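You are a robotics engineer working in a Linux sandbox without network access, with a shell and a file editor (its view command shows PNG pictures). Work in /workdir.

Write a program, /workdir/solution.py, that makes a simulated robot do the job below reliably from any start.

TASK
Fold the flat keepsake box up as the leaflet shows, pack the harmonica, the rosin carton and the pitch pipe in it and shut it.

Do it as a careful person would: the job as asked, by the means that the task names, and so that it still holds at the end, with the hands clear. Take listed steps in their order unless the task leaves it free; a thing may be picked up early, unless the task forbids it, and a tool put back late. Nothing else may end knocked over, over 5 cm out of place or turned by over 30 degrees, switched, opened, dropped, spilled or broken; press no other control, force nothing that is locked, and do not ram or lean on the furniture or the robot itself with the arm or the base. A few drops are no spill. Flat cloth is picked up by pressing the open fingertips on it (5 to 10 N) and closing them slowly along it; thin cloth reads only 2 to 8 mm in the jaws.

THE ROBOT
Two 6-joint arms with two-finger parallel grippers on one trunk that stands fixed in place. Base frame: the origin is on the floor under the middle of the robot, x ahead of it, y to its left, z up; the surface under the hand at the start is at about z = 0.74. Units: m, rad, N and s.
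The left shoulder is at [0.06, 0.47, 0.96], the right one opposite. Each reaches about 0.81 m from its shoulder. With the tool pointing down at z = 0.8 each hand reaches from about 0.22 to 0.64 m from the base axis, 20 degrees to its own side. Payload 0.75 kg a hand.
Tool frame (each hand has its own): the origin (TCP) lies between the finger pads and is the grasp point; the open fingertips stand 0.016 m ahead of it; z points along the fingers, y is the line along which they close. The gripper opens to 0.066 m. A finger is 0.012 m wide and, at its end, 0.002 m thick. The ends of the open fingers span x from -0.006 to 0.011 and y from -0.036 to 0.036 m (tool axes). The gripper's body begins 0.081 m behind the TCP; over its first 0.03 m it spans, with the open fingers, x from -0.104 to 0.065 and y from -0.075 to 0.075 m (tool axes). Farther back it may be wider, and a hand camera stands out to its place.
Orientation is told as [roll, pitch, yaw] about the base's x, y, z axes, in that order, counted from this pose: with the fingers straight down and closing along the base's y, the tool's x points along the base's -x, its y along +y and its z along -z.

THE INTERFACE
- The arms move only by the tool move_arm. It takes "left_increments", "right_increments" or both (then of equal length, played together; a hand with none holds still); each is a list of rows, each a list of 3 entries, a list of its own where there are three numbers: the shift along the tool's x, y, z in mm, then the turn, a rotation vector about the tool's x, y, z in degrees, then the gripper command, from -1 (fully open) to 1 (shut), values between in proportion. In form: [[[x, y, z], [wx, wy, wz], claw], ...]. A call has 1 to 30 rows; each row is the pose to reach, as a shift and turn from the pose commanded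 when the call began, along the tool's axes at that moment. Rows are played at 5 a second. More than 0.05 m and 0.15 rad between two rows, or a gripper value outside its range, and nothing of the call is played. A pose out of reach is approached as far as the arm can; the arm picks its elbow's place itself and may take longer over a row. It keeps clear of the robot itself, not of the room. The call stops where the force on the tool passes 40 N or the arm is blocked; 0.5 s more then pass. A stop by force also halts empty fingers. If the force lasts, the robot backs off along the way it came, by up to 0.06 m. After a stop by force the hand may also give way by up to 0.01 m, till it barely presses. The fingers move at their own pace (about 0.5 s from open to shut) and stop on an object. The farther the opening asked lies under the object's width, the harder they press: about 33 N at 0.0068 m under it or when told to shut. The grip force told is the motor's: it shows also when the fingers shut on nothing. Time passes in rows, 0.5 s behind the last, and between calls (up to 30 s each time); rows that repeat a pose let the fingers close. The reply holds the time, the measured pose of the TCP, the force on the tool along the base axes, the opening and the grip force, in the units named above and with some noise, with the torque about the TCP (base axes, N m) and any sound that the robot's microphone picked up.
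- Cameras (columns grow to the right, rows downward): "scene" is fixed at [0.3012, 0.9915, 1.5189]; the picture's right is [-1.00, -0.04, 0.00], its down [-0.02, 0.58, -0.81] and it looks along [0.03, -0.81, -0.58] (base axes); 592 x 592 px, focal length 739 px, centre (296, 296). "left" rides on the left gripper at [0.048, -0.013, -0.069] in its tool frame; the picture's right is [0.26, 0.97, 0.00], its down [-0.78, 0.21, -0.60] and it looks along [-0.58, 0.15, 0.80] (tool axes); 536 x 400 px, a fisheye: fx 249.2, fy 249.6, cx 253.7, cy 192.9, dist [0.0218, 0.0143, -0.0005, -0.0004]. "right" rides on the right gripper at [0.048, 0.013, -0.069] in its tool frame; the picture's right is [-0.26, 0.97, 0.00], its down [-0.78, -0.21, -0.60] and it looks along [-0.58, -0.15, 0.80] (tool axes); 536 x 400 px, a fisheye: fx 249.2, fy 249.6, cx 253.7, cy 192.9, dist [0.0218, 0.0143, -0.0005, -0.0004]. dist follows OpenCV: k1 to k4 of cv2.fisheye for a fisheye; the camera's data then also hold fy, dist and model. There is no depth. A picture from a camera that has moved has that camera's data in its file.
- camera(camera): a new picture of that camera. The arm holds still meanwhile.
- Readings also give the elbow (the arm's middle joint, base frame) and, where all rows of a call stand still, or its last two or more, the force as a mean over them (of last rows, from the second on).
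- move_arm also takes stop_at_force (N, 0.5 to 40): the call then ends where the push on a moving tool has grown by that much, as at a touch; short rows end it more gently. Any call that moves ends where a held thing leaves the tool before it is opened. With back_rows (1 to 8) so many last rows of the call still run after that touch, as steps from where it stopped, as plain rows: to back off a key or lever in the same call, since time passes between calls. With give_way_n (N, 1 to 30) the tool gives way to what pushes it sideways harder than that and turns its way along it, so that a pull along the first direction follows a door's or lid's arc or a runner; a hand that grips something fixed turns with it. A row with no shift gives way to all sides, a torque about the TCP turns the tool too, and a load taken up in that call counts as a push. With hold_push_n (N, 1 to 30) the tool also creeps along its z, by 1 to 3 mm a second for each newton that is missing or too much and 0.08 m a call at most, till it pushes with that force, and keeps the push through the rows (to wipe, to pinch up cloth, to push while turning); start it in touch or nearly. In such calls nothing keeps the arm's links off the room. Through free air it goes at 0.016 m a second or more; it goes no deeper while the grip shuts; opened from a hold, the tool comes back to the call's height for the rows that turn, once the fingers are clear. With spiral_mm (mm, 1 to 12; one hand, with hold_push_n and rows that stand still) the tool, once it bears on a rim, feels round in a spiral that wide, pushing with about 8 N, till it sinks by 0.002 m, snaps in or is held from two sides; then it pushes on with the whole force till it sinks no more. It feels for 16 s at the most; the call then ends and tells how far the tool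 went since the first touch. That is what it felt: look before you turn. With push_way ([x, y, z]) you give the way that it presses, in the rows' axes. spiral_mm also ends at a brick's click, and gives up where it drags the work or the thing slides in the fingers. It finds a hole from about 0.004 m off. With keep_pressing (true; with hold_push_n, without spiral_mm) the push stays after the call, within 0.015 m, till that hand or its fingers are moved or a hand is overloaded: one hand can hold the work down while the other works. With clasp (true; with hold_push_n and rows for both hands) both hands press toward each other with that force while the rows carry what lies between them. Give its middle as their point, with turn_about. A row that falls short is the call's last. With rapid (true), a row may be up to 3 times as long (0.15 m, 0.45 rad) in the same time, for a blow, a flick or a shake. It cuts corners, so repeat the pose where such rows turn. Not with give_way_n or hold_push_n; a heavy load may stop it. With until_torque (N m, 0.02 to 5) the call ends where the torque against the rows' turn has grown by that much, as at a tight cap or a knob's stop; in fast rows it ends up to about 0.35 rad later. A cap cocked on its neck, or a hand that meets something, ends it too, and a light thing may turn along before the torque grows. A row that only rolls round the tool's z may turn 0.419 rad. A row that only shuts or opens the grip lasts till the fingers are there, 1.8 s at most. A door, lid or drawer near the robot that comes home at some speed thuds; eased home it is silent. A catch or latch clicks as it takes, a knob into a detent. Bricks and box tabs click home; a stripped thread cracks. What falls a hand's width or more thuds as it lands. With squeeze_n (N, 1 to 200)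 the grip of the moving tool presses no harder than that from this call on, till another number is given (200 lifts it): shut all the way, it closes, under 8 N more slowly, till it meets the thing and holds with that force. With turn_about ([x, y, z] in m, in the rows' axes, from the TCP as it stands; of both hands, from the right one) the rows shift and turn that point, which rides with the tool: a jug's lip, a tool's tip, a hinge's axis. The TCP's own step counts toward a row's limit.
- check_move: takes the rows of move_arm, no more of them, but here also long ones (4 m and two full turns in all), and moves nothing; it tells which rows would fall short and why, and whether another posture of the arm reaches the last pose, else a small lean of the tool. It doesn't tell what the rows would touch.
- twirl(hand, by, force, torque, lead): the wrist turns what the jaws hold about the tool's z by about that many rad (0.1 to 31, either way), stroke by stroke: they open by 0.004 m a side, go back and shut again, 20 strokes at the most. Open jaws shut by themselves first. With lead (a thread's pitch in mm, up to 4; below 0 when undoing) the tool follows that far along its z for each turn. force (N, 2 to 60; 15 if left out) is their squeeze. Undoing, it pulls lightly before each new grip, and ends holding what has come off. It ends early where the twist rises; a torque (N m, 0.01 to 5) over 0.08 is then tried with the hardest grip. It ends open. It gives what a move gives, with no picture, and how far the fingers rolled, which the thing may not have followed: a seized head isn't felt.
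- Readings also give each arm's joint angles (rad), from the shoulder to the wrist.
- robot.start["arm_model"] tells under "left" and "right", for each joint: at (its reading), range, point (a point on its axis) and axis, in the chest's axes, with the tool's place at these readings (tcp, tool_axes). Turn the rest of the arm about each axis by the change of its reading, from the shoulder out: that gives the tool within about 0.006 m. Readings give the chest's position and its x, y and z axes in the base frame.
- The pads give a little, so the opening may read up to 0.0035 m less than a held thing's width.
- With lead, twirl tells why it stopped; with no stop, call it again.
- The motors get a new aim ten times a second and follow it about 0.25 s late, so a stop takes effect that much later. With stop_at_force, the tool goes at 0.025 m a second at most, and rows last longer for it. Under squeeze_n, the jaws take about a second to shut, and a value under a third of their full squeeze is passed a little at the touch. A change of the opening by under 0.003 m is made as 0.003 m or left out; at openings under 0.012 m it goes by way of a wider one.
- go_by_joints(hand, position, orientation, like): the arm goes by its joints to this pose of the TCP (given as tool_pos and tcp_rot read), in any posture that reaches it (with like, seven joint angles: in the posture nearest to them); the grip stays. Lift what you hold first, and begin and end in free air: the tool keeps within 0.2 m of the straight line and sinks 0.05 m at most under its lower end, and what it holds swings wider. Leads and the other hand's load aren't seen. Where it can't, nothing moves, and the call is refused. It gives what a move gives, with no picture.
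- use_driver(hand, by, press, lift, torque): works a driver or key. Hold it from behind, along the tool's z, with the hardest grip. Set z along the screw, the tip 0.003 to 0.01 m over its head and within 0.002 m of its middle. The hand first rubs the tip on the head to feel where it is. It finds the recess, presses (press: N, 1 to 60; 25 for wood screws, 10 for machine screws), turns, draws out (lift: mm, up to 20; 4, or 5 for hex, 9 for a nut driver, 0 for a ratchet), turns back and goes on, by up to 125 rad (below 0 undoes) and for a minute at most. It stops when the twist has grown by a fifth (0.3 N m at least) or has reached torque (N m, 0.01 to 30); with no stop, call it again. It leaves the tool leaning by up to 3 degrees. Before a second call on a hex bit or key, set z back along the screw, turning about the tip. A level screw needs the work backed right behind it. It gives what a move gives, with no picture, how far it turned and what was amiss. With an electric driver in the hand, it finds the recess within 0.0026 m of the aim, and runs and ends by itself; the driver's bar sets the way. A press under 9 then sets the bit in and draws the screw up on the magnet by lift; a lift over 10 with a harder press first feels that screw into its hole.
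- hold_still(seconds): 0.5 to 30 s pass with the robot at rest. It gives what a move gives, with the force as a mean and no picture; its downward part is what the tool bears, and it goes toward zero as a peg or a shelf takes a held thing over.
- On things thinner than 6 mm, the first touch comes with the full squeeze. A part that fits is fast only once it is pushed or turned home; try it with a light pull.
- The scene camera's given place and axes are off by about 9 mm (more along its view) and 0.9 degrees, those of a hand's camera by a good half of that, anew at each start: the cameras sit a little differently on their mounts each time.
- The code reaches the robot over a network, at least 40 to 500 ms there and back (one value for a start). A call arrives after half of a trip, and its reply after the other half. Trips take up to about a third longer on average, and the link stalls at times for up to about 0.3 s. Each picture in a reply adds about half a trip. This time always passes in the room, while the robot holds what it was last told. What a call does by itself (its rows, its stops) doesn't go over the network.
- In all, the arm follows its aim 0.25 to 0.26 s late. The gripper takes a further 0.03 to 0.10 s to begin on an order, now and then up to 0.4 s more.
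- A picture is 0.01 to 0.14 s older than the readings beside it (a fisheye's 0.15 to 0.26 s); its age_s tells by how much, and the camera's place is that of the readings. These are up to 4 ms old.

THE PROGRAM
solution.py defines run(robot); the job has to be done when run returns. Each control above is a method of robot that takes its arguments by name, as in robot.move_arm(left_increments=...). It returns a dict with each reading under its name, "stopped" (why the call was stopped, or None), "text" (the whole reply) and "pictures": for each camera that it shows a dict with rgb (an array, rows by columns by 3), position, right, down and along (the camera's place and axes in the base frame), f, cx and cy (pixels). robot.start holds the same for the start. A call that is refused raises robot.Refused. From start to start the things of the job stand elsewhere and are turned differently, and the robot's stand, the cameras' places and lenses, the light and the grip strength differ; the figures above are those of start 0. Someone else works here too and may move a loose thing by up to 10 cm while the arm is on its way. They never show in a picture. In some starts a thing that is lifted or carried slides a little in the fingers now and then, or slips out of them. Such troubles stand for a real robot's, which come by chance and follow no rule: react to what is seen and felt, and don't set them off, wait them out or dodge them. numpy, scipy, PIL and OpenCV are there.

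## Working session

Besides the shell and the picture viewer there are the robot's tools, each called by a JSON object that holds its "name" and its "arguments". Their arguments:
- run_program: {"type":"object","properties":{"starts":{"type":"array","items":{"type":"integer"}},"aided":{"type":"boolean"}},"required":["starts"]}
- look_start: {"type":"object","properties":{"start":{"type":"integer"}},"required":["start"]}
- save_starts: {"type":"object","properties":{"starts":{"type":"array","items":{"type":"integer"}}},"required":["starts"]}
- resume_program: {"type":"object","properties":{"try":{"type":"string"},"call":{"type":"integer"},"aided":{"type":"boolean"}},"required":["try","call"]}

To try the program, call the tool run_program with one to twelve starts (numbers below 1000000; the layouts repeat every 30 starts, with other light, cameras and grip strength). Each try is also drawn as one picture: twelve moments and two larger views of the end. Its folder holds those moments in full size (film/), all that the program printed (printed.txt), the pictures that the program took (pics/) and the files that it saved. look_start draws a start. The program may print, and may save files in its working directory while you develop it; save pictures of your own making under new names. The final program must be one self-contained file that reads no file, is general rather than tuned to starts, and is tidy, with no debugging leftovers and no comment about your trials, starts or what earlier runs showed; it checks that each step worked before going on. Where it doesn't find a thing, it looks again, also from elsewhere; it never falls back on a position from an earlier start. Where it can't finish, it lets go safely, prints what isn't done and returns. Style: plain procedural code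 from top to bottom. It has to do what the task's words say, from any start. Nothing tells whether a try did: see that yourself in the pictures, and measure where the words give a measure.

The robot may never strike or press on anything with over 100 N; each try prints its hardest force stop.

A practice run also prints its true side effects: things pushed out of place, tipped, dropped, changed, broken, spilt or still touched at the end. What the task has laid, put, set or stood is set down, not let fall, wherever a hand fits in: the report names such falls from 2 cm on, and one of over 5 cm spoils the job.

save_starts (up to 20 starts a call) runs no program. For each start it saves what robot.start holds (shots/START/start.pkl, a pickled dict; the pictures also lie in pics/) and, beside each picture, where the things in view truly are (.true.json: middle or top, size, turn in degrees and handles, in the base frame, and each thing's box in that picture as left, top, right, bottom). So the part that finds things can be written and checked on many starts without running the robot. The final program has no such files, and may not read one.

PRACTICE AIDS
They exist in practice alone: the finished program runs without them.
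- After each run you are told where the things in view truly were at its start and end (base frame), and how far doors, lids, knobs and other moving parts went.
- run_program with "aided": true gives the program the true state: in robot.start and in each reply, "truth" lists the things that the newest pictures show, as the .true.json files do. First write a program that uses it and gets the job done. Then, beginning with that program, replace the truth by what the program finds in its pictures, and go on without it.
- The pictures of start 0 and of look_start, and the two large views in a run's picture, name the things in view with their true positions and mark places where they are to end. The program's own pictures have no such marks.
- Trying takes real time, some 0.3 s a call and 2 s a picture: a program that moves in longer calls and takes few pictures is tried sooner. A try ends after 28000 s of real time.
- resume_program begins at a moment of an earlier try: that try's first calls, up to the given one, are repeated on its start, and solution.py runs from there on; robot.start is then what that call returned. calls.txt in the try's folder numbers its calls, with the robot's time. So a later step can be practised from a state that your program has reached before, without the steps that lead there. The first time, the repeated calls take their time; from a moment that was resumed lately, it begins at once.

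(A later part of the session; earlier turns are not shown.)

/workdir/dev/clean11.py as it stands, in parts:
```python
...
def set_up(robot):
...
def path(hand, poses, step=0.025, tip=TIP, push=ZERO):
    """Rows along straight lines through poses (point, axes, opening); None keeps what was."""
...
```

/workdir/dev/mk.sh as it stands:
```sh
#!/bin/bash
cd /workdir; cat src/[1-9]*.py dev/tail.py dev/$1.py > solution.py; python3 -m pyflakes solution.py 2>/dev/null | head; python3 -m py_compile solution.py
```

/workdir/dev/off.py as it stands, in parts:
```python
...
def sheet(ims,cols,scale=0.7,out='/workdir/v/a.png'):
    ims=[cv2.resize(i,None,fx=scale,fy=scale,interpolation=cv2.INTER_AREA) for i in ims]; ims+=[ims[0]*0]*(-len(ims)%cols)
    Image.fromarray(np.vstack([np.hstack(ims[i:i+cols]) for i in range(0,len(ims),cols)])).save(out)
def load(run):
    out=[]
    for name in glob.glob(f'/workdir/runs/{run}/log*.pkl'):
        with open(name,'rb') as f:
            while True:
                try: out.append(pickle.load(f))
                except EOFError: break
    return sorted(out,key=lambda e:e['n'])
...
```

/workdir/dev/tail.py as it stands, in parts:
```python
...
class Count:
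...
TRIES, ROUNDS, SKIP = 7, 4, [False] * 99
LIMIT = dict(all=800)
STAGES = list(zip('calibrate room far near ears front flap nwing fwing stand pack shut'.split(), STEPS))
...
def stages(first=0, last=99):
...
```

```bash
cd /workdir; cat > dev/verify.py <<'E'
import sys,glob,os,cv2,numpy as np
run=sys.argv[1]; tiles=[]
for d in sorted(glob.glob(f'/workdir/runs/{run}_start*'),key=lambda d:int(d.split('start')[1])):
    left=sorted(glob.glob(d+'/pics/*_left.png'),key=lambda f:int(os.path.basename(f).split('_')[0]))
    a=cv2.imread(left[-3])[::-1,::-1]; a=np.clip(a.astype(float)*110/a[100:300,130:400].mean(),0,255).astype(np.uint8)[60:400,70:470]
    b=cv2.imread(sorted(glob.glob(d+'/film/*.png'))[-1]); b=cv2.resize(b,(592,592))[130:570,60:500]
    t=np.hstack([cv2.resize(a,(259,220),interpolation=cv2.INTER_AREA),cv2.resize(b,(220,220),interpolation=cv2.INTER_AREA)]).copy()
    cv2.putText(t,d.split('start')[1],(5,18),0,0.6,(0,255,0),2); tiles.append(t)
tiles+=[tiles[0]*0]*(-len(tiles)%3)
cv2.imwrite('/workdir/v/a.png',np.vstack([np.hstack(tiles[i:i+3]) for i in range(0,len(tiles),3)]))
E
python3 dev/verify.py 085
```

```text
(no output)
```

View /workdir/v/a.png

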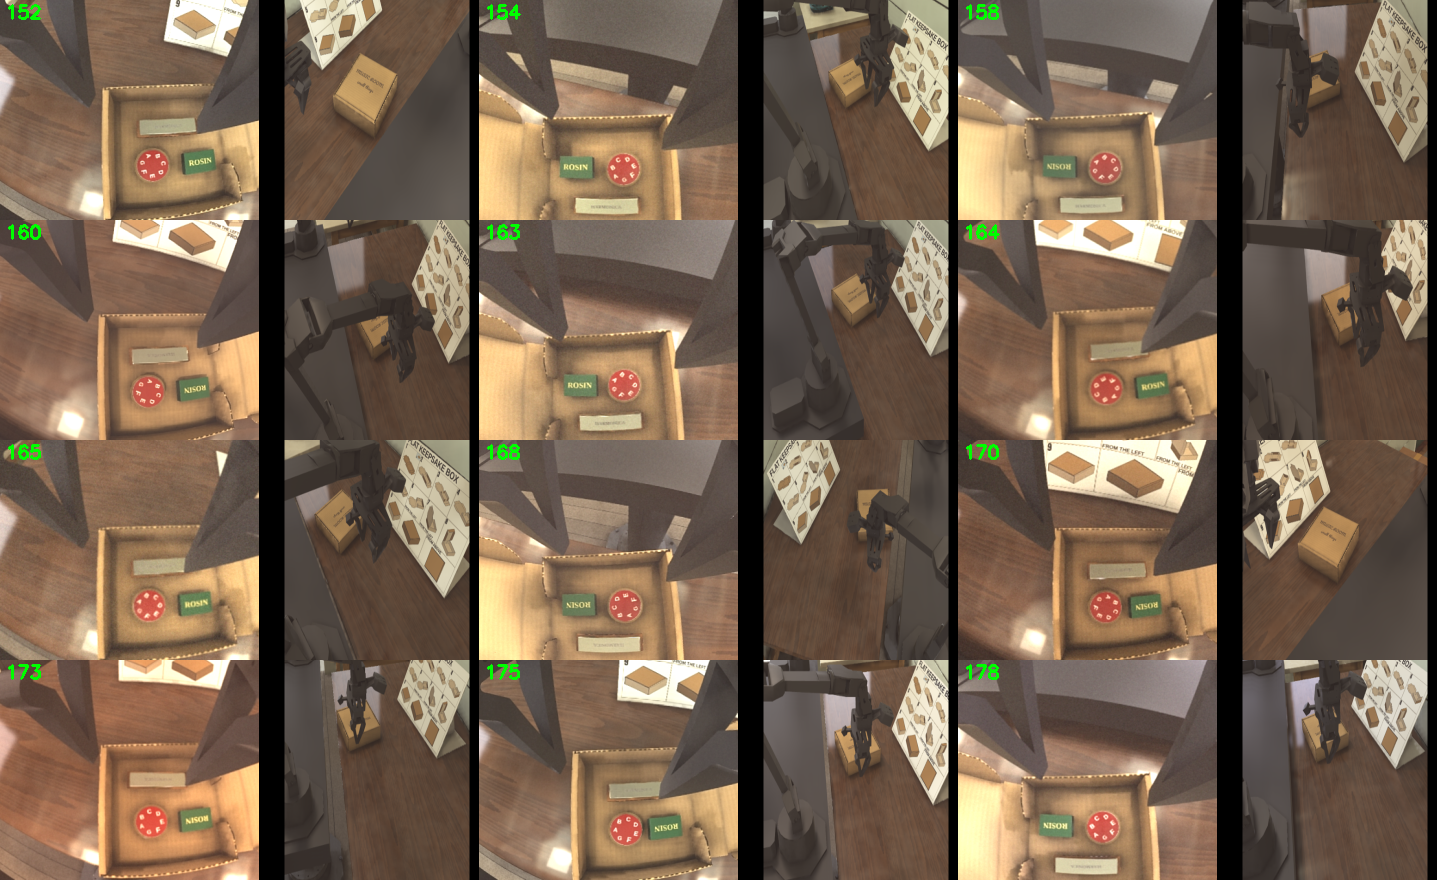

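```bash
cd /workdir; cat > dev/x11.py <<'E'
def run(robot):
    robot = Count(robot); set_up(robot); LIMIT['all'] = 1000; stages(0, 3)
E
dev/mk.sh x11; sed -n '/^def stroke/,/^def crease/p' src/6fold.py | grep -n "note\|trace\|DEV" | cut -c1-330
```

```text
52:    trace = []
57:        trace.append('%.0f:w%.0f f%.0f a%.0f' % (lean, opening * 1000, NOW['reply']['right_finger_force'], TR.get(name, {}).get('now', 0)))
80:    note('stroke', name, 'rest %.0f behind %.0f lean %.0f w %.0f reached %.0f/%.0f' % (rest, behind * 1000, lean, opening * 1000, reached, bend), 'SLIP' * bool(slipped), 'OVER' * arm['overloaded'], 'true', TR.get(name, {}).get('now'), 'foot %.1f' % ((where(hand, finger(-side, opening)) - hinge) @ out * 1000), frontst() if nam
```

{"name": "run_program", "arguments": {"starts": [158], "aided": true}}

```text
start 158: the program ran to its end; ended at 671 s after 411 calls; force stops 1, the hardest at 40 N; side effects: none; picture: runs/086_start158/film.png
truly, at the start (base frame, m): flat keepsake box middle [0.348, -0.067, 0.741], turned 166.0 degrees; harmonica middle [0.542, 0.268, 0.749], turned -168.0 degrees; flat keepsake box inside top [0.347, -0.068, 0.743], turned 166.0 degrees; rosin carton middle [0.538, 0.15, 0.749], turned -22.0 degrees; pitch pipe middle [0.418, 0.234, 0.748], turned 100.0 degrees; flat keepsake box front wall middle [0.378, 0.052, 0.741], turned to -0.0 degrees (shut 90.0, open 0.0); flat keepsake box right side middle [0.234, -0.038, 0.741], turned to 0.0 degrees (shut 90.0, open 0.0); flat keepsake box left side middle [0.461, -0.096, 0.741], turned to 0.0 degrees (shut 90.0, open 0.0); flat keepsake box wall top middle [0.385, 0.08, 0.741], turned to -0.0 degrees (shut 90.0, open 0.0); flat keepsake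 box back wall middle [0.317, -0.185, 0.741], turned to -0.0 degrees (shut 90.0, open 0.0); flat keepsake box right front ear middle [0.265, 0.081, 0.741], turned to -0.0 degrees (shut 90.0, open 0.0); flat keepsake box left front ear middle [0.492, 0.023, 0.741], turned to -0.0 degrees (shut 90.0, open 0.0); flat keepsake box inner wall middle [0.392, 0.107, 0.741], turned to 0.0 degrees (shut 90.0, open 0.0); flat keepsake box right back ear middle [0.204, -0.156, 0.741], turned to 0.0 degrees (shut 90.0, open 0.0); flat keepsake box left back ear middle [0.431, -0.214, 0.741], turned to 0.0 degrees (shut 90.0, open 0.0); flat keepsake box lid middle [0.288, -0.299, 0.741], turned to 0.0 degrees (shut 90.0, open 0.0)
truly, at the end (base frame, m): flat keepsake box middle [0.344, -0.167, 0.742], turned 177.0 degrees; harmonica middle [0.542, 0.268, 0.749], turned -168.0 degrees; flat keepsake box inside top [0.343, -0.168, 0.743], turned 177.0 degrees; rosin carton middle [0.538, 0.15, 0.749], turned -22.0 degrees; pitch pipe middle [0.418, 0.234, 0.748], turned 100.0 degrees; flat keepsake box lid middle [0.333, -0.406, 0.742], turned to -0.1 degrees (shut 90.0, open 0.0); flat keepsake box right lid wing middle [0.226, -0.404, 0.742], turned to 0.1 degrees (shut 90.0, open 0.0); flat keepsake box lid flap middle [0.328, -0.518, 0.742], turned to 0.3 degrees (shut 90.0, open 0.0); flat keepsake box back wall middle [0.338, -0.289, 0.742], turned to 0.0 degrees (shut 90.0, open 0.0); flat keepsake box left lid wing middle [0.44, -0.414, 0.742], turned to 0.2 degrees (shut 90.0, open 0.0); flat keepsake box left back ear middle [0.443, -0.29, 0.766], turned to -24.6 degrees (shut 90.0, open 0.0); flat keepsake box right back ear middle [0.221, -0.283, 0.742], turned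 to 0.1 degrees (shut 90.0, open 0.0); flat keepsake box left side middle [0.437, -0.171, 0.767], turned to 86.4 degrees (shut 90.0, open 0.0); flat keepsake box right side middle [0.226, -0.161, 0.742], turned to 0.1 degrees (shut 90.0, open 0.0); flat keepsake box inner wall middle [0.352, 0.013, 0.742], turned to 0.0 degrees (shut 90.0, open 0.0); flat keepsake box wall top middle [0.35, -0.015, 0.742], turned to -0.1 degrees (shut 90.0, open 0.0)
truly, parts that move: flat keepsake box front wall turns from 90 (shut) to 0 (open) degrees: -0 at the start, -0 to 0.3 on the way, 0 at the end; flat keepsake box right side turns from 90 (shut) to 0 (open) degrees: 0 at the start, 0 to 0.1 on the way, 0.1 at the end; flat keepsake box left side turns from 90 (shut) to 0 (open) degrees: 0 at the start, 0 to 153.7 on the way, 86.4 at the end; flat keepsake box wall top turns from 90 (shut) to 0 (open) degrees: -0 at the start, -0.1 to -0 on the way, -0.1 at the end; flat keepsake box back wall turns from 90 (shut) to 0 (open) degrees: -0 at the start, -0 to 0.2 on the way, 0 at the end; flat keepsake box right front ear turns from 90 (shut) to 0 (open) degrees: -0 at the start, -0 to 0.1 on the way, 0 at the end; flat keepsake box left front ear turns from 90 (shut) to 0 (open) degrees: -0 at the start, -52.7 to 0.8 on the way, -24.6 at the end; flat keepsake box inner wall turns from 90 (shut) to 0 (open) degrees: 0 at the start, 0 to 0.1 on the way, 0 at the end
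DONE back wall=0 lid=0 flap=0 far wing=0 near wing=0 [ 0.344 -0.167 -3.   ]
```

```bash
cd /workdir; grep -E "stroke|look" runs/086_start158/notes.txt | cut -c1-230; ls runs/085_start158/pics/*png | sed 's/.*\///' | sort -n | tr '\n' ' ' | sed 's/.png//g;s/_right/r/g;s/_left/l/g' | cut -c1-900
```

```text
[100 148s 97s] look 0.90 [  0.346  -0.067 -14.326] [-2.384  0.36  -0.326] 
[126 191s 134s] look 0.93 [ 0.355 -0.157 -2.517] [-2.365  0.328  0.483] 
[151 232s 175s] look 0.93 [ 0.353 -0.167 -1.438] [-2.431  0.308  0.562] 
[166 252s 194s] stroke far side rest 0 behind 9 lean 15 w 40 reached 0/160 SLIP  true 0.000 foot -9.1  | -3:w66 f0 a0, -3:w60 f4 a0, -3:w57 f11 a-0, -3:w53 f7 a-0, -3:w53 f16 a0, 3:w52 f13 a5, 9:w51 f12 a10, 15:w40 f0 a0
[175 271s 209s] look 0.97 [ 0.338 -0.166 -3.36 ] [-1.804 -0.233  0.64 ] farS=-1~1.5/0 farFE=1~1.9/0 farBE=-1~1.9/0
[193 298s 236s] stroke far side rest 0 behind 9 lean 8 w 23 reached 0/160 SLIP  true -0.000 foot -9.1  | -4:w66 f0 a0, -4:w59 f2 a1, -4:w55 f10 a-0, -4:w49 f5 a-0, -4:w44 f6 a0, -4:w39 f8 a-0, -4:w36 f10 a-0, -4:w36 f20 a-0, 2:w34
[202 317s 250s] look 0.97 [ 0.311 -0.163 -6.597] [-1.778 -1.19   0.403] farS=-0~1.5/0 farFE=2~2.0/1 farBE=-1~1.9/1
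[227 358s 288s] look 0.91 [ 0.343 -0.166 -3.258] [-2.159 -0.39  -0.258] 
[240 376s 304s] stroke far side rest 0 behind 9 lean 9 w 46 reached 0/160 SLIP  true 0.600 foot -9.8  | -3:w66 f0 a0, -3:w60 f4 a0, -3:w57 f11 a-0, -3:w57 f20 a-0, 3:w57 f20 a6, 9:w46 f0 a1
[249 395s 317s] look 0.97 [ 0.333 -0.166 -3.814] [-2.043  0.1    0.186] farS=-0~1.5/1 farFE=2~2.0/1 farBE=-1~1.9/1
[273 435s 354s] look 0.93 [ 0.343 -0.17  -1.014] [-1.608 -0.555 -0.014] 
[290 459s 374s] stroke far side rest 0 behind 9 lean 27 w 38 reached 0/160 SLIP  true 5.300 foot -9.2  | -3:w66 f0 a1, -3:w59 f1 a1, -3:w55 f9 a-0, -3:w50 f8 a0, -3:w50 f19 a1, 3:w50 f19 a5, 9:w50 f19 a11, 15:w50 f18 a17, 21:w50 f
[299 478s 389s] look 0.97 [ 0.33  -0.167 -3.46 ] [-1.631 -0.528  0.54 ] farS=5~1.6/5 farFE=2~2.1/1 farBE=-1~2.0/1
[324 518s 425s] look 0.93 [ 0.351 -0.168 -1.177] [-1.445  0.354 -0.177] 
[342 546s 456s] stroke far side rest 4 behind 9 lean 50 w 47 reached 0/160   true 56.900 foot -4.0  | -3:w66 f0 a5, -3:w59 f2 a6, -3:w58 f10 a6, 3:w58 f10 a12, 9:w58 f9 a19, 15:w57 f10 a25, 21:w57 f10 a32, 27:w56 f10 a39, 33:w53 f
[351 565s 470s] look 0.97 [ 0.346 -0.166 -2.567] [-1.898 -0.34   0.433] farS=26~1.3/25 farFE=2~1.8/1 farBE=-0~2.2/1
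[370 595s 500s] stroke far side rest 26 behind 12 lean 50 w 8 reached 0/160   true 132.800 foot -9.6  | 0:w65 f0 a25, 0:w57 f2 a25, 0:w56 f10 a26, 0:w56 f9 a26, 6:w55 f11 a33, 12:w54 f10 a40, 18:w52 f10 a47, 24:w51 f9 a55, 30:w45 
[379 614s 515s] look 0.96 [ 0.346 -0.165 -2.985] [-2.005 -0.333  0.015] farS=69~0.8/71 farFE=3~1.6/0 farBE=4~2.0/0
[400 646s 548s] stroke far side rest 69 behind 39 lean 50 w 16 reached 161/160   true 153.700 foot -39.4  | 
[409 666s 563s] look 0.76 [ 0.337 -0.167 -2.357] [-6.794 -0.487  0.643] farS=84~0.9/86 farFE=-25~1.2/-25 farBE=-25~1.1/-25
000l 000r 000_scene 002r 008r 011r 015r 019r 023r 026r 030r 034r 038r 042r 046r 049r 053r 059l 062l 066l 070l 073l 077l 080l 084l 088l 091l 095l 098l 102l 105l 109l 112l 116l 121r 152r 179r 202r 206r 235r 260r 264r 292r 317r 321r 350r 377r 405r 422r 426r 452r 475r 479r 505r 527r 531r 558r 585r 607r 611r 638r 658r 662r 688r 709r 713r 741r 762r 766r 792r 813r 817r 844r 862r 866r 893r 915r 919r 944r 948r 975r 1002r 1029r 1033r 1056r 1061r 1085r 1089r 1103r 1129r 1133r 1144r 1148r 1162r 1185r 1189r 1216r 1220r 1247r 1251r 1276r 1280r 1309r 1313r 1327r 1399r 1403r 1430r 1433r 1447r 1503r 1507r 1521r 1542r 1545r 1570r 1573r 1600r 1603r 1630r 1633r 1648r 1651r 1673r 1676r 1703r 1706r 1734r 1737r 1751r 1769r 1772r 1794r 1797r 1823r 1826r 1849r 1852r 1878r 1881r 1896r 1921r 1925r 1939r 1964l 1967l 1970l 1973l 1987l 1990l 1993l 1996l 1999l 2013l 2016l 2019l 2022l 2025l 2038l 2041l 2045l 2048l 2051
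```

```bash
cd /workdir; ls v | head -40; python3 - <<'E'
import cv2,glob,numpy as np
a=cv2.imread('/workdir/runs/084_start126/film.png'); print(a.shape)
E
ls runs/085_start170/pics/*png | head -20 | tr '\n' ' '
```

```text
a.png
a0.png
a1.png
b.png
(1000, 1280, 3)
runs/085_start170/pics/000_left.png runs/085_start170/pics/000_right.png runs/085_start170/pics/000_scene.png runs/085_start170/pics/002_right.png runs/085_start170/pics/008_right.png runs/085_start170/pics/012_right.png runs/085_start170/pics/015_right.png runs/085_start170/pics/019_right.png runs/085_start170/pics/023_right.png runs/085_start170/pics/027_right.png runs/085_start170/pics/031_right.png runs/085_start170/pics/035_right.png runs/085_start170/pics/039_right.png runs/085_start170/pics/043_right.png runs/085_start170/pics/047_right.png runs/085_start170/pics/050_right.png runs/085_start170/pics/054_right.png runs/085_start170/pics/061_left.png runs/085_start170/pics/065_left.png runs/085_start170/pics/068_left.png 
```

```bash
cd /workdir; python3 - <<'E'
import cv2,glob,numpy as np
best=[]
for f in glob.glob('/workdir/shots/*/pics/000_scene.png'):
    a=cv2.imread(f); g=a.min(2); m=(g>150).astype(np.uint8); m=cv2.morphologyEx(m,cv2.MORPH_CLOSE,np.ones((15,15)))
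    import json
    t=[x for x in json.load(open(f.replace('.png','.true.json')))['things'] if x['name']=='box leaflet']
    if t:
        b=[v for k,v in t[0].items() if 'box' in k][0]; best.append(((b[2]-b[0])*(b[3]-b[1]),f,b))
best.sort(reverse=True); print(best[:3])
ims=[]
for _,f,b in best[:2]:
    a=cv2.imread(f)[max(int(b[1]),0):int(b[3]),max(int(b[0]),0):int(b[2])]; ims.append(cv2.resize(a,(700,800),interpolation=cv2.INTER_CUBIC))
cv2.imwrite('v/a.png',np.hstack(ims))
E
```

```text
[(80938, '/workdir/shots/20/pics/000_scene.png', [19, 53, 305, 336]), (71724, '/workdir/shots/26/pics/000_scene.png', [34, 38, 292, 316]), (61495, '/workdir/shots/5/pics/000_scene.png', [87, 25, 338, 270])]
```

View /workdir/v/a.png

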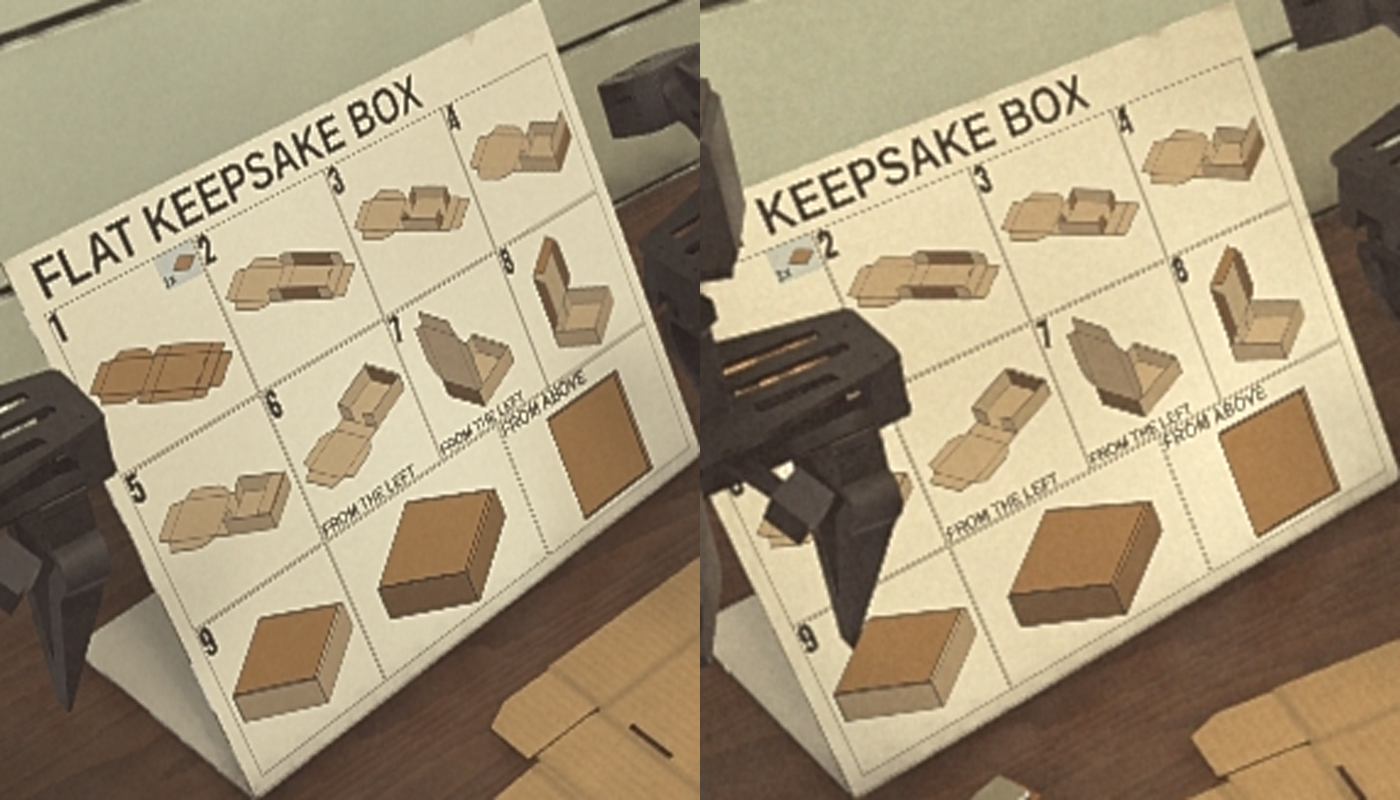

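```bash
cd /workdir; ls -d runs/*start42; d=$(ls -d runs/*start42 | tail -1); cat $d/printed.txt | head; cut -c1-200 $d/notes.txt | grep -v "^  " | head -20; python3 - <<'E'
import cv2,glob,numpy as np,os
rows=[]
for d in glob.glob('/workdir/shots/*'):
    for h in ('left','right'):
        a=cv2.imread(f'{d}/pics/000_{h}.png'); rows.append((round(float((a[...,2]>=252).mean()),3),round(float((a[...,1]>=252).mean()),3),os.path.basename(d),h))
rows.sort(reverse=True); print(rows[:10])
d=sorted(glob.glob('/workdir/runs/*start42'))[-1]
P=sorted(glob.glob(d+'/pics/*_right.png')+glob.glob(d+'/pics/*_left.png'),key=lambda f:int(os.path.basename(f).split('_')[0])); print(len(P))
P=[P[i] for i in np.linspace(0,len(P)-1,9).astype(int)]
ims=[cv2.putText(cv2.resize(cv2.imread(f),None,fx=.7,fy=.7),os.path.basename(f),(5,15),0,.5,(0,255,0),1) for f in P]
cv2.imwrite('v/a.png',np.vstack([np.hstack(ims[i:i+3]) for i in (0,3,6)]))
E
```

```text
runs/078_start42
Trouble in finding the flat box: the left camera does not see the flat box well enough.
FAILED calibrate KeyError('right')
Traceback (most recent call last):
RuntimeError: the left camera does not see the flat box well enough

Traceback (most recent call last):
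KeyError: 'right'

[(0.619, 0.352, '42', 'left'), (0.167, 0.132, '1010', 'right'), (0.166, 0.107, '4', 'right'), (0.098, 0.104, '1010', 'left'), (0.084, 0.013, '20', 'right'), (0.079, 0.068, '26', 'right'), (0.07, 0.072, '1', 'right'), (0.062, 0.0, '1033', 'right'), (0.059, 0.0, '0', 'right'), (0.053, 0.025, '1017', 'right')]
0Traceback (most recent call last):
  File "<stdin>", line 9, in <module>
IndexError: list index out of range
```

View /workdir/v/a.png

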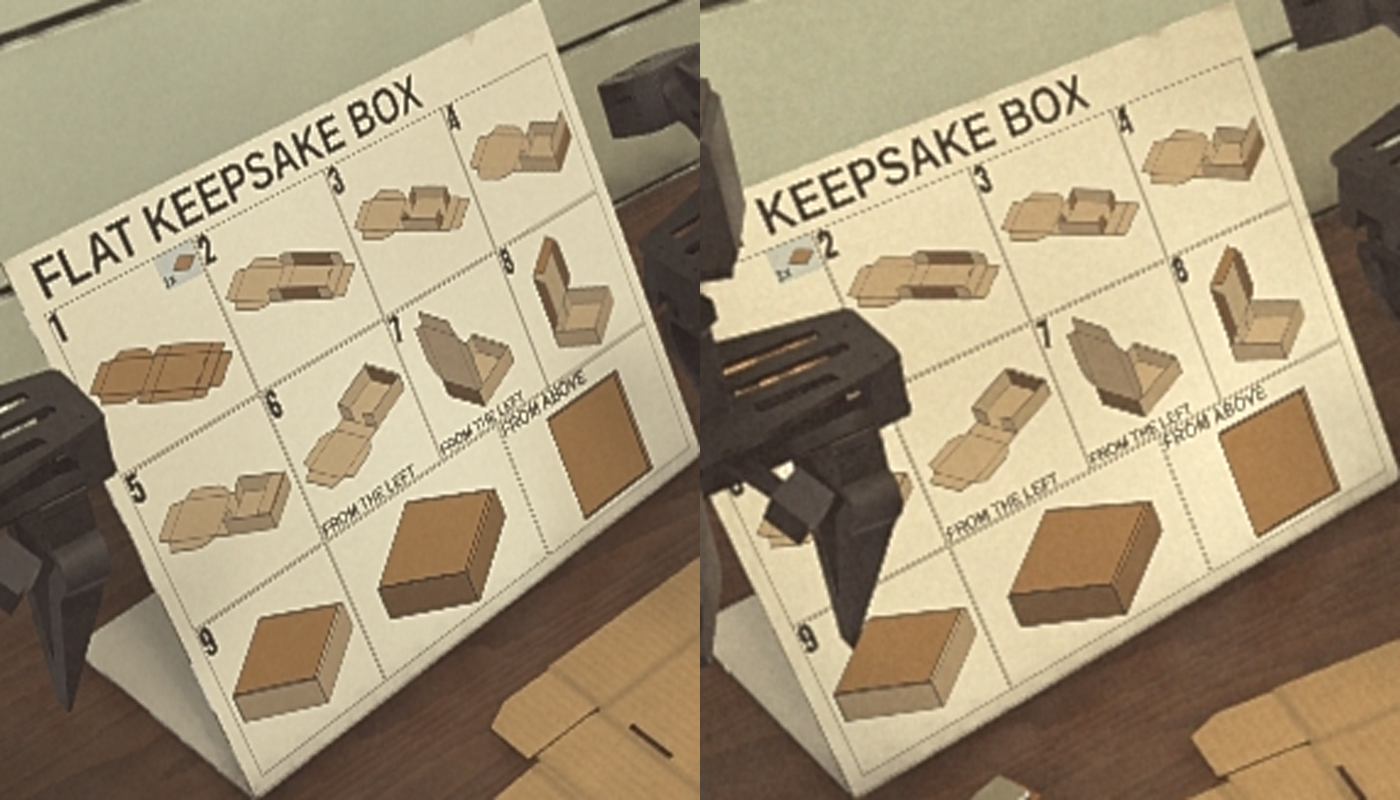

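```bash
cd /workdir; ls runs/078_start42; python3 - <<'E'
import sys; sys.path.insert(0,'/workdir/dev')
from off import *
L=load('078_start42'); print(len(L))
ims=[cv2.imread(f'/workdir/shots/42/pics/000_{h}.png')[...,::-1].copy() for h in ('left','right')]+[cv2.imread(f'/workdir/shots/1010/pics/000_left.png')[...,::-1].copy()]
l=[e for e in L if e['hand']=='left']
ims+=[cv2.imdecode(l[i]['picture']['rgb'],1) for i in np.linspace(0,len(l)-1,6).astype(int)] if l else []
sheet(ims,3,0.7)
E
```

```text
calls.txt
film.png
log.pkl
notes.txt
printed.txt
solution.py
41
```

View /workdir/v/a.png

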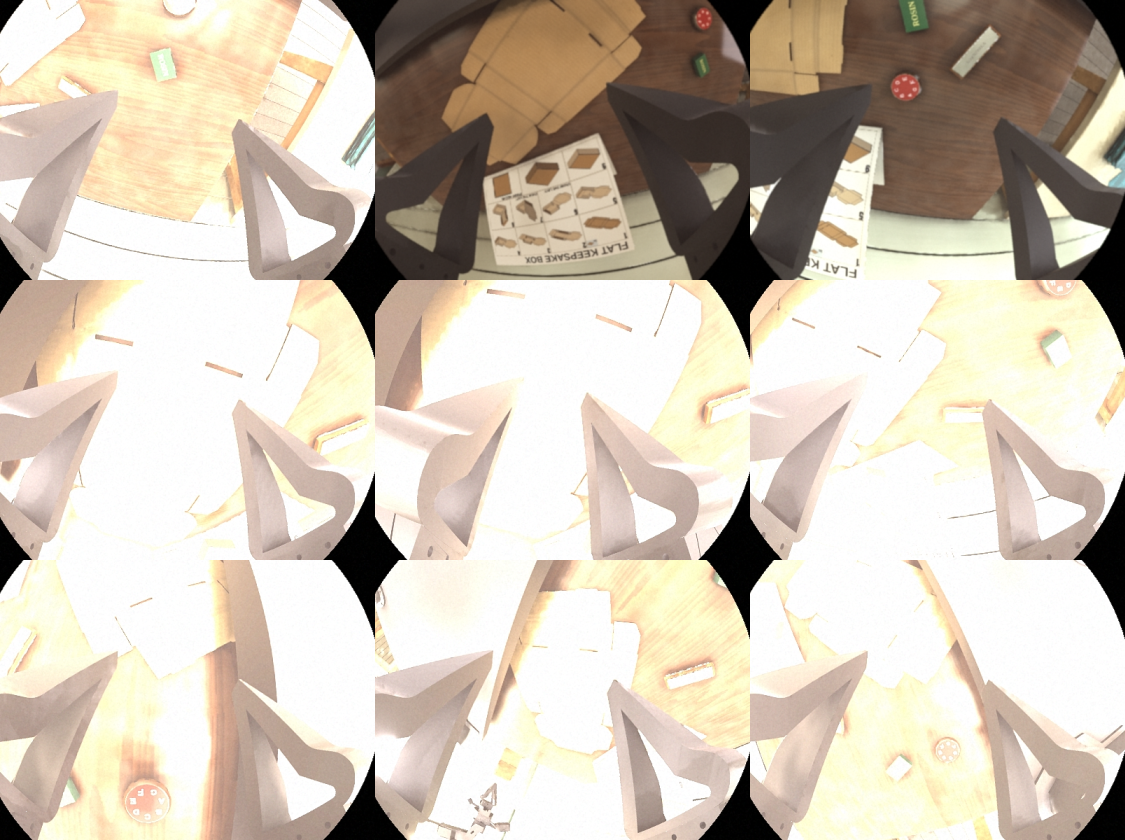

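```bash
cd /workdir; dev/mk.sh x2; sed -i 's/^LIMIT = dict(all=800)/LIMIT = dict(all=2000)/' dev/tail.py; dev/mk.sh x2; du -sh runs | cut -f1; df -h /workdir | tail -1
```

```text
5.5G
/dev/vda        252G  7.2G   74G   9% /
```

{"name": "run_program", "arguments": {"starts": [180,181,183,185,186,187,189,191,192,196,197,199], "aided": true}}

```text
start 180: the program ran to its end; ended at 2098 s after 1156 calls; force stops 6, the hardest at 46 N; side effects: harmonica was let fall 2 cm into its place; picture: runs/087_start180/film.png
truly, at the start (base frame, m): flat keepsake box middle [0.373, -0.141, 0.741], turned 159.0 degrees; harmonica middle [0.399, 0.234, 0.749], turned -105.0 degrees; flat keepsake box inside top [0.373, -0.143, 0.743], turned 159.0 degrees; rosin carton middle [0.521, 0.126, 0.749], turned -71.0 degrees; pitch pipe middle [0.269, 0.126, 0.748], turned -51.0 degrees; flat keepsake box right side middle [0.264, -0.1, 0.741], turned to 0.0 degrees (shut 90.0, open 0.0); flat keepsake box front wall middle [0.416, -0.027, 0.741], turned to -0.0 degrees (shut 90.0, open 0.0); flat keepsake box back wall middle [0.33, -0.256, 0.741], turned to -0.0 degrees (shut 90.0, open 0.0); flat keepsake box right front ear middle [0.307, 0.015, 0.741], turned to -0.0 degrees (shut 90.0, open 0.0); flat keepsake box right back ear middle [0.221, -0.214, 0.741], turned to 0.0 degrees (shut 90.0, open 0.0); flat keepsake box wall top middle [0.427, 0.0, 0.741], turned to -0.0 degrees (shut 90.0, open 0.0); flat keepsake box left side middle [0.483, -0.182, 0.741], turned to 0.0 degrees (shut 90.0, open 0.0); flat keepsake box inner wall middle [0.437, 0.027, 0.741], turned to 0.0 degrees (shut 90.0, open 0.0); flat keepsake box left front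 ear middle [0.526, -0.068, 0.741], turned to -0.0 degrees (shut 90.0, open 0.0); flat keepsake box left back ear middle [0.44, -0.296, 0.741], turned to 0.0 degrees (shut 90.0, open 0.0); flat keepsake box lid middle [0.289, -0.365, 0.741], turned to 0.0 degrees (shut 90.0, open 0.0)
truly, at the end (base frame, m): flat keepsake box middle [0.365, -0.032, 0.741], turned -163.0 degrees; harmonica middle [0.403, 0.229, 0.754], turned -90.0 degrees; flat keepsake box inside top [0.365, -0.034, 0.743], turned -163.0 degrees; rosin carton middle [0.521, 0.126, 0.749], turned -71.0 degrees; pitch pipe middle [0.269, 0.126, 0.748], turned -51.0 degrees; flat keepsake box lid flap middle [0.44, -0.28, 0.912], turned to 86.4 degrees (shut 90.0, open 0.0); flat keepsake box right lid wing middle [0.328, -0.249, 0.848], turned to 56.9 degrees (shut 90.0, open 0.0); flat keepsake box lid middle [0.425, -0.229, 0.833], turned to 9.0 degrees (shut 90.0, open 0.0); flat keepsake box wall top middle [0.338, 0.057, 0.793], turned to 88.9 degrees (shut 90.0, open 0.0); flat keepsake box front wall middle [0.337, 0.06, 0.767], turned to 89.4 degrees (shut 90.0, open 0.0); flat keepsake box inner wall middle [0.339, 0.053, 0.768], turned to 90.3 degrees (shut 90.0, open 0.0); flat keepsake box left lid wing middle [0.514, -0.192, 0.848], turned to 61.6 degrees (shut 90.0, open 0.0); flat keepsake box right back ear middle [0.331, -0.138, 0.767], turned to 94.9 degrees (shut 90.0, open 0.0); flat keepsake box back wall middle [0.399, -0.145, 0.756], turned to 34.2 degrees (shut 90.0, open 0.0); flat keepsake box left side middle [0.453, -0.006, 0.767], turned to 89.4 degrees (shut 90.0, open 0.0); flat keepsake box left back ear middle [0.452, -0.1, 0.767], turned to 96.3 degrees (shut 90.0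, open 0.0)
truly, parts that move: flat keepsake box right side turns from 90 (shut) to 0 (open) degrees: 0 at the start, 0 to 161.4 on the way, 89.3 at the end; flat keepsake box front wall turns from 90 (shut) to 0 (open) degrees: -0 at the start, -2.2 to 90.7 on the way, 89.4 at the end; flat keepsake box back wall turns from 90 (shut) to 0 (open) degrees: -0 at the start, -1.2 to 48 on the way, 34.2 at the end; flat keepsake box right front ear turns from 90 (shut) to 0 (open) degrees: -0 at the start, -78.9 to 105 on the way, 89.6 at the end; flat keepsake box right back ear turns from 90 (shut) to 0 (open) degrees: 0 at the start, -78.9 to 172 on the way, 94.9 at the end; flat keepsake box wall top turns from 90 (shut) to 0 (open) degrees: -0 at the start, -0.1 to 89.9 on the way, 88.9 at the end; flat keepsake box left side turns from 90 (shut) to 0 (open) degrees: 0 at the start, 0 to 161.6 on the way, 89.4 at the end; flat keepsake box inner wall turns from 90 (shut) to 0 (open) degrees: 0 at the start, 0 to 121.4 on the way, 90.3 at the end
Trouble in packing the three things: the left hand cannot reach the harmonica.
Trouble in packing the three things: the left hand cannot reach the harmonica.
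Trouble in packing the three things: the left hand cannot reach the harmonica.
GAVE UP pack

start 181: the program ran to its end; ended at 1954 s after 1132 calls; force stops 2, the hardest at 40 N; side effects: none; picture: runs/087_start181/film.png
truly, at the start (base frame, m): flat keepsake box middle [0.367, -0.103, 0.741], turned -165.0 degrees; harmonica middle [0.487, 0.155, 0.749], turned -87.0 degrees; flat keepsake box inside top [0.367, -0.104, 0.743], turned -165.0 degrees; rosin carton middle [0.271, 0.169, 0.749], turned 82.0 degrees; pitch pipe middle [0.283, 0.32, 0.748], turned 140.0 degrees; flat keepsake box right front ear middle [0.221, -0.016, 0.741], turned to -0.0 degrees (shut 90.0, open 0.0); flat keepsake box front wall middle [0.334, 0.015, 0.741], turned to -0.0 degrees (shut 90.0, open 0.0); flat keepsake box right side middle [0.254, -0.134, 0.741], turned to 0.0 degrees (shut 90.0, open 0.0); flat keepsake box wall top middle [0.326, 0.043, 0.741], turned to -0.0 degrees (shut 90.0, open 0.0); flat keepsake box inner wall middle [0.319, 0.071, 0.741], turned to 0.0 degrees (shut 90.0, open 0.0); flat keepsake box left front ear middle [0.447, 0.047, 0.741], turned to -0.0 degrees (shut 90.0, open 0.0); flat keepsake box left side middle [0.48, -0.071, 0.741], turned to 0.0 degrees (shut 90.0, open 0.0); flat keepsake box right back ear middle [0.286, -0.251, 0.741], turned to 0.0 degrees (shut 90.0, open 0.0); flat keepsake box back wall middle [0.399, -0.22, 0.741], turned to -0.0 degrees (shut 90.0, open 0.0); flat keepsake box left back ear middle [0.512, -0.189, 0.741], turned to 0.0 degrees (shut 90.0, open 0.0); box leaflet middle [0.661, -0.013, 0.873], turned -96.0 degrees
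truly, at the end (base frame, m): flat keepsake box middle [0.369, -0.045, 0.741], turned -166.0 degrees; flat keepsake box inside top [0.369, -0.047, 0.743], turned -166.0 degrees; flat keepsake box wall top middle [0.346, 0.046, 0.793], turned to 90.2 degrees (shut 90.0, open 0.0); flat keepsake box front wall middle [0.345, 0.049, 0.767], turned to 89.4 degrees (shut 90.0, open 0.0); flat keepsake box lid flap middle [0.348, 0.039, 0.772], turned to 91.0 degrees (shut 90.0, open 0.0); flat keepsake box inner wall middle [0.347, 0.042, 0.767], turned to 89.0 degrees (shut 90.0, open 0.0); flat keepsake box right back ear middle [0.329, -0.148, 0.767], turned to 94.5 degrees (shut 90.0, open 0.0); flat keepsake box back wall middle [0.392, -0.138, 0.767], turned to 90.6 degrees (shut 90.0, open 0.0); flat keepsake box lid middle [0.37, -0.049, 0.793], turned to 89.3 degrees (shut 90.0, open 0.0); flat keepsake box left lid wing middle [0.454, -0.024, 0.773], turned to 87.8 degrees (shut 90.0, open 0.0); flat keepsake box left side middle [0.458, -0.023, 0.767], turned to 89.2 degrees (shut 90.0, open 0.0); flat keepsake box right lid wing middle [0.284, -0.067, 0.773], turned to 87.8 degrees (shut 90.0, open 0.0); flat keepsake box right side middle [0.28, -0.067, 0.767], turned to 89.2 degrees (shut 90.0, open 0.0)
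truly, parts that move: flat keepsake box right front ear turns from 90 (shut) to 0 (open) degrees: -0 at the start, -56.4 to 104.6 on the way, 89.6 at the end; flat keepsake box front wall turns from 90 (shut) to 0 (open) degrees: -0 at the start, -2.4 to 90.6 on the way, 89.4 at the end; flat keepsake box right side turns from 90 (shut) to 0 (open) degrees: 0 at the start, 0 to 153.6 on the way, 89.2 at the end; flat keepsake box wall top turns from 90 (shut) to 0 (open) degrees: -0 at the start, -0.1 to 90.4 on the way, 90.2 at the end; flat keepsake box inner wall turns from 90 (shut) to 0 (open) degrees: 0 at the start, 0 to 124 on the way, 89 at the end; flat keepsake box left front ear turns from 90 (shut) to 0 (open) degrees: -0 at the start, -78.9 to 104.4 on the way, 89.6 at the end; flat keepsake box left side turns from 90 (shut) to 0 (open) degrees: 0 at the start, 0 to 161.8 on the way, 89.2 at the end; flat keepsake box right back ear turns from 90 (shut) to 0 (open) degrees: 0 at the start, -56.4 to 172 on the way, 94.5 at the end
DONE back wall=91 lid=89 flap=91 far wing=88 near wing=88 [ 0.369 -0.045 14.   ]

start 183: the program ran to its end; ended at 2146 s after 1231 calls; force stops 3, the hardest at 44 N; side effects: none; picture: runs/087_start183/film.png
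truly, at the start (base frame, m): flat keepsake box middle [0.394, -0.153, 0.741], turned -174.0 degrees; harmonica middle [0.548, 0.129, 0.749], turned -175.0 degrees; flat keepsake box inside top [0.394, -0.155, 0.743], turned -174.0 degrees; rosin carton middle [0.328, 0.147, 0.749], turned 12.0 degrees; pitch pipe middle [0.407, 0.17, 0.748], turned 77.0 degrees; flat keepsake box inner wall middle [0.374, 0.025, 0.741], turned to 0.0 degrees (shut 90.0, open 0.0); flat keepsake box wall top middle [0.377, -0.003, 0.741], turned to -0.0 degrees (shut 90.0, open 0.0); flat keepsake box front wall middle [0.38, -0.032, 0.741], turned to -0.0 degrees (shut 90.0, open 0.0); flat keepsake box right side middle [0.277, -0.166, 0.741], turned to 0.0 degrees (shut 90.0, open 0.0); flat keepsake box left front ear middle [0.497, -0.019, 0.741], turned to -0.0 degrees (shut 90.0, open 0.0); flat keepsake box right front ear middle [0.264, -0.044, 0.741], turned to -0.0 degrees (shut 90.0, open 0.0); flat keepsake box right back ear middle [0.29, -0.287, 0.741], turned to 0.0 degrees (shut 90.0, open 0.0); flat keepsake box back wall middle [0.407, -0.275, 0.741], turned to -0.0 degrees (shut 90.0, open 0.0); flat keepsake box left side middle [0.51, -0.141, 0.741], turned to 0.0 degrees (shut 90.0, open 0.0); flat keepsake box left back ear middle [0.523, -0.262, 0.741], turned to 0.0 degrees (shut 90.0, open 0.0); flat keepsake box right lid wing middle [0.313, -0.406, 0.741], turned to 0.0 degrees (shut 90.0, open 0.0)
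truly, at the end (base frame, m): flat keepsake box middle [0.36, -0.038, 0.741], turned -163.0 degrees; flat keepsake box inside top [0.36, -0.039, 0.743], turned -163.0 degrees; flat keepsake box wall top middle [0.332, 0.052, 0.793], turned to 88.3 degrees (shut 90.0, open 0.0); flat keepsake box front wall middle [0.332, 0.055, 0.767], turned to 89.4 degrees (shut 90.0, open 0.0); flat keepsake box inner wall middle [0.334, 0.048, 0.768], turned to 90.9 degrees (shut 90.0, open 0.0); flat keepsake box lid flap middle [0.335, 0.045, 0.768], turned to 89.8 degrees (shut 90.0, open 0.0); flat keepsake box right back ear middle [0.326, -0.142, 0.767], turned to 96.4 degrees (shut 90.0, open 0.0); flat keepsake box back wall middle [0.388, -0.13, 0.767], turned to 90.6 degrees (shut 90.0, open 0.0); flat keepsake box lid middle [0.361, -0.042, 0.791], turned to 90.6 degrees (shut 90.0, open 0.0); flat keepsake box left lid wing middle [0.444, -0.013, 0.77], turned to 87.9 degrees (shut 90.0, open 0.0); flat keepsake box left side middle [0.448, -0.011, 0.767], turned to 89.4 degrees (shut 90.0, open 0.0); flat keepsake box right lid wing middle [0.276, -0.065, 0.77], turned to 87.9 degrees (shut 90.0, open 0.0); flat keepsake box right side middle [0.272, -0.065, 0.767], turned to 89.4 degrees (shut 90.0, open 0.0)
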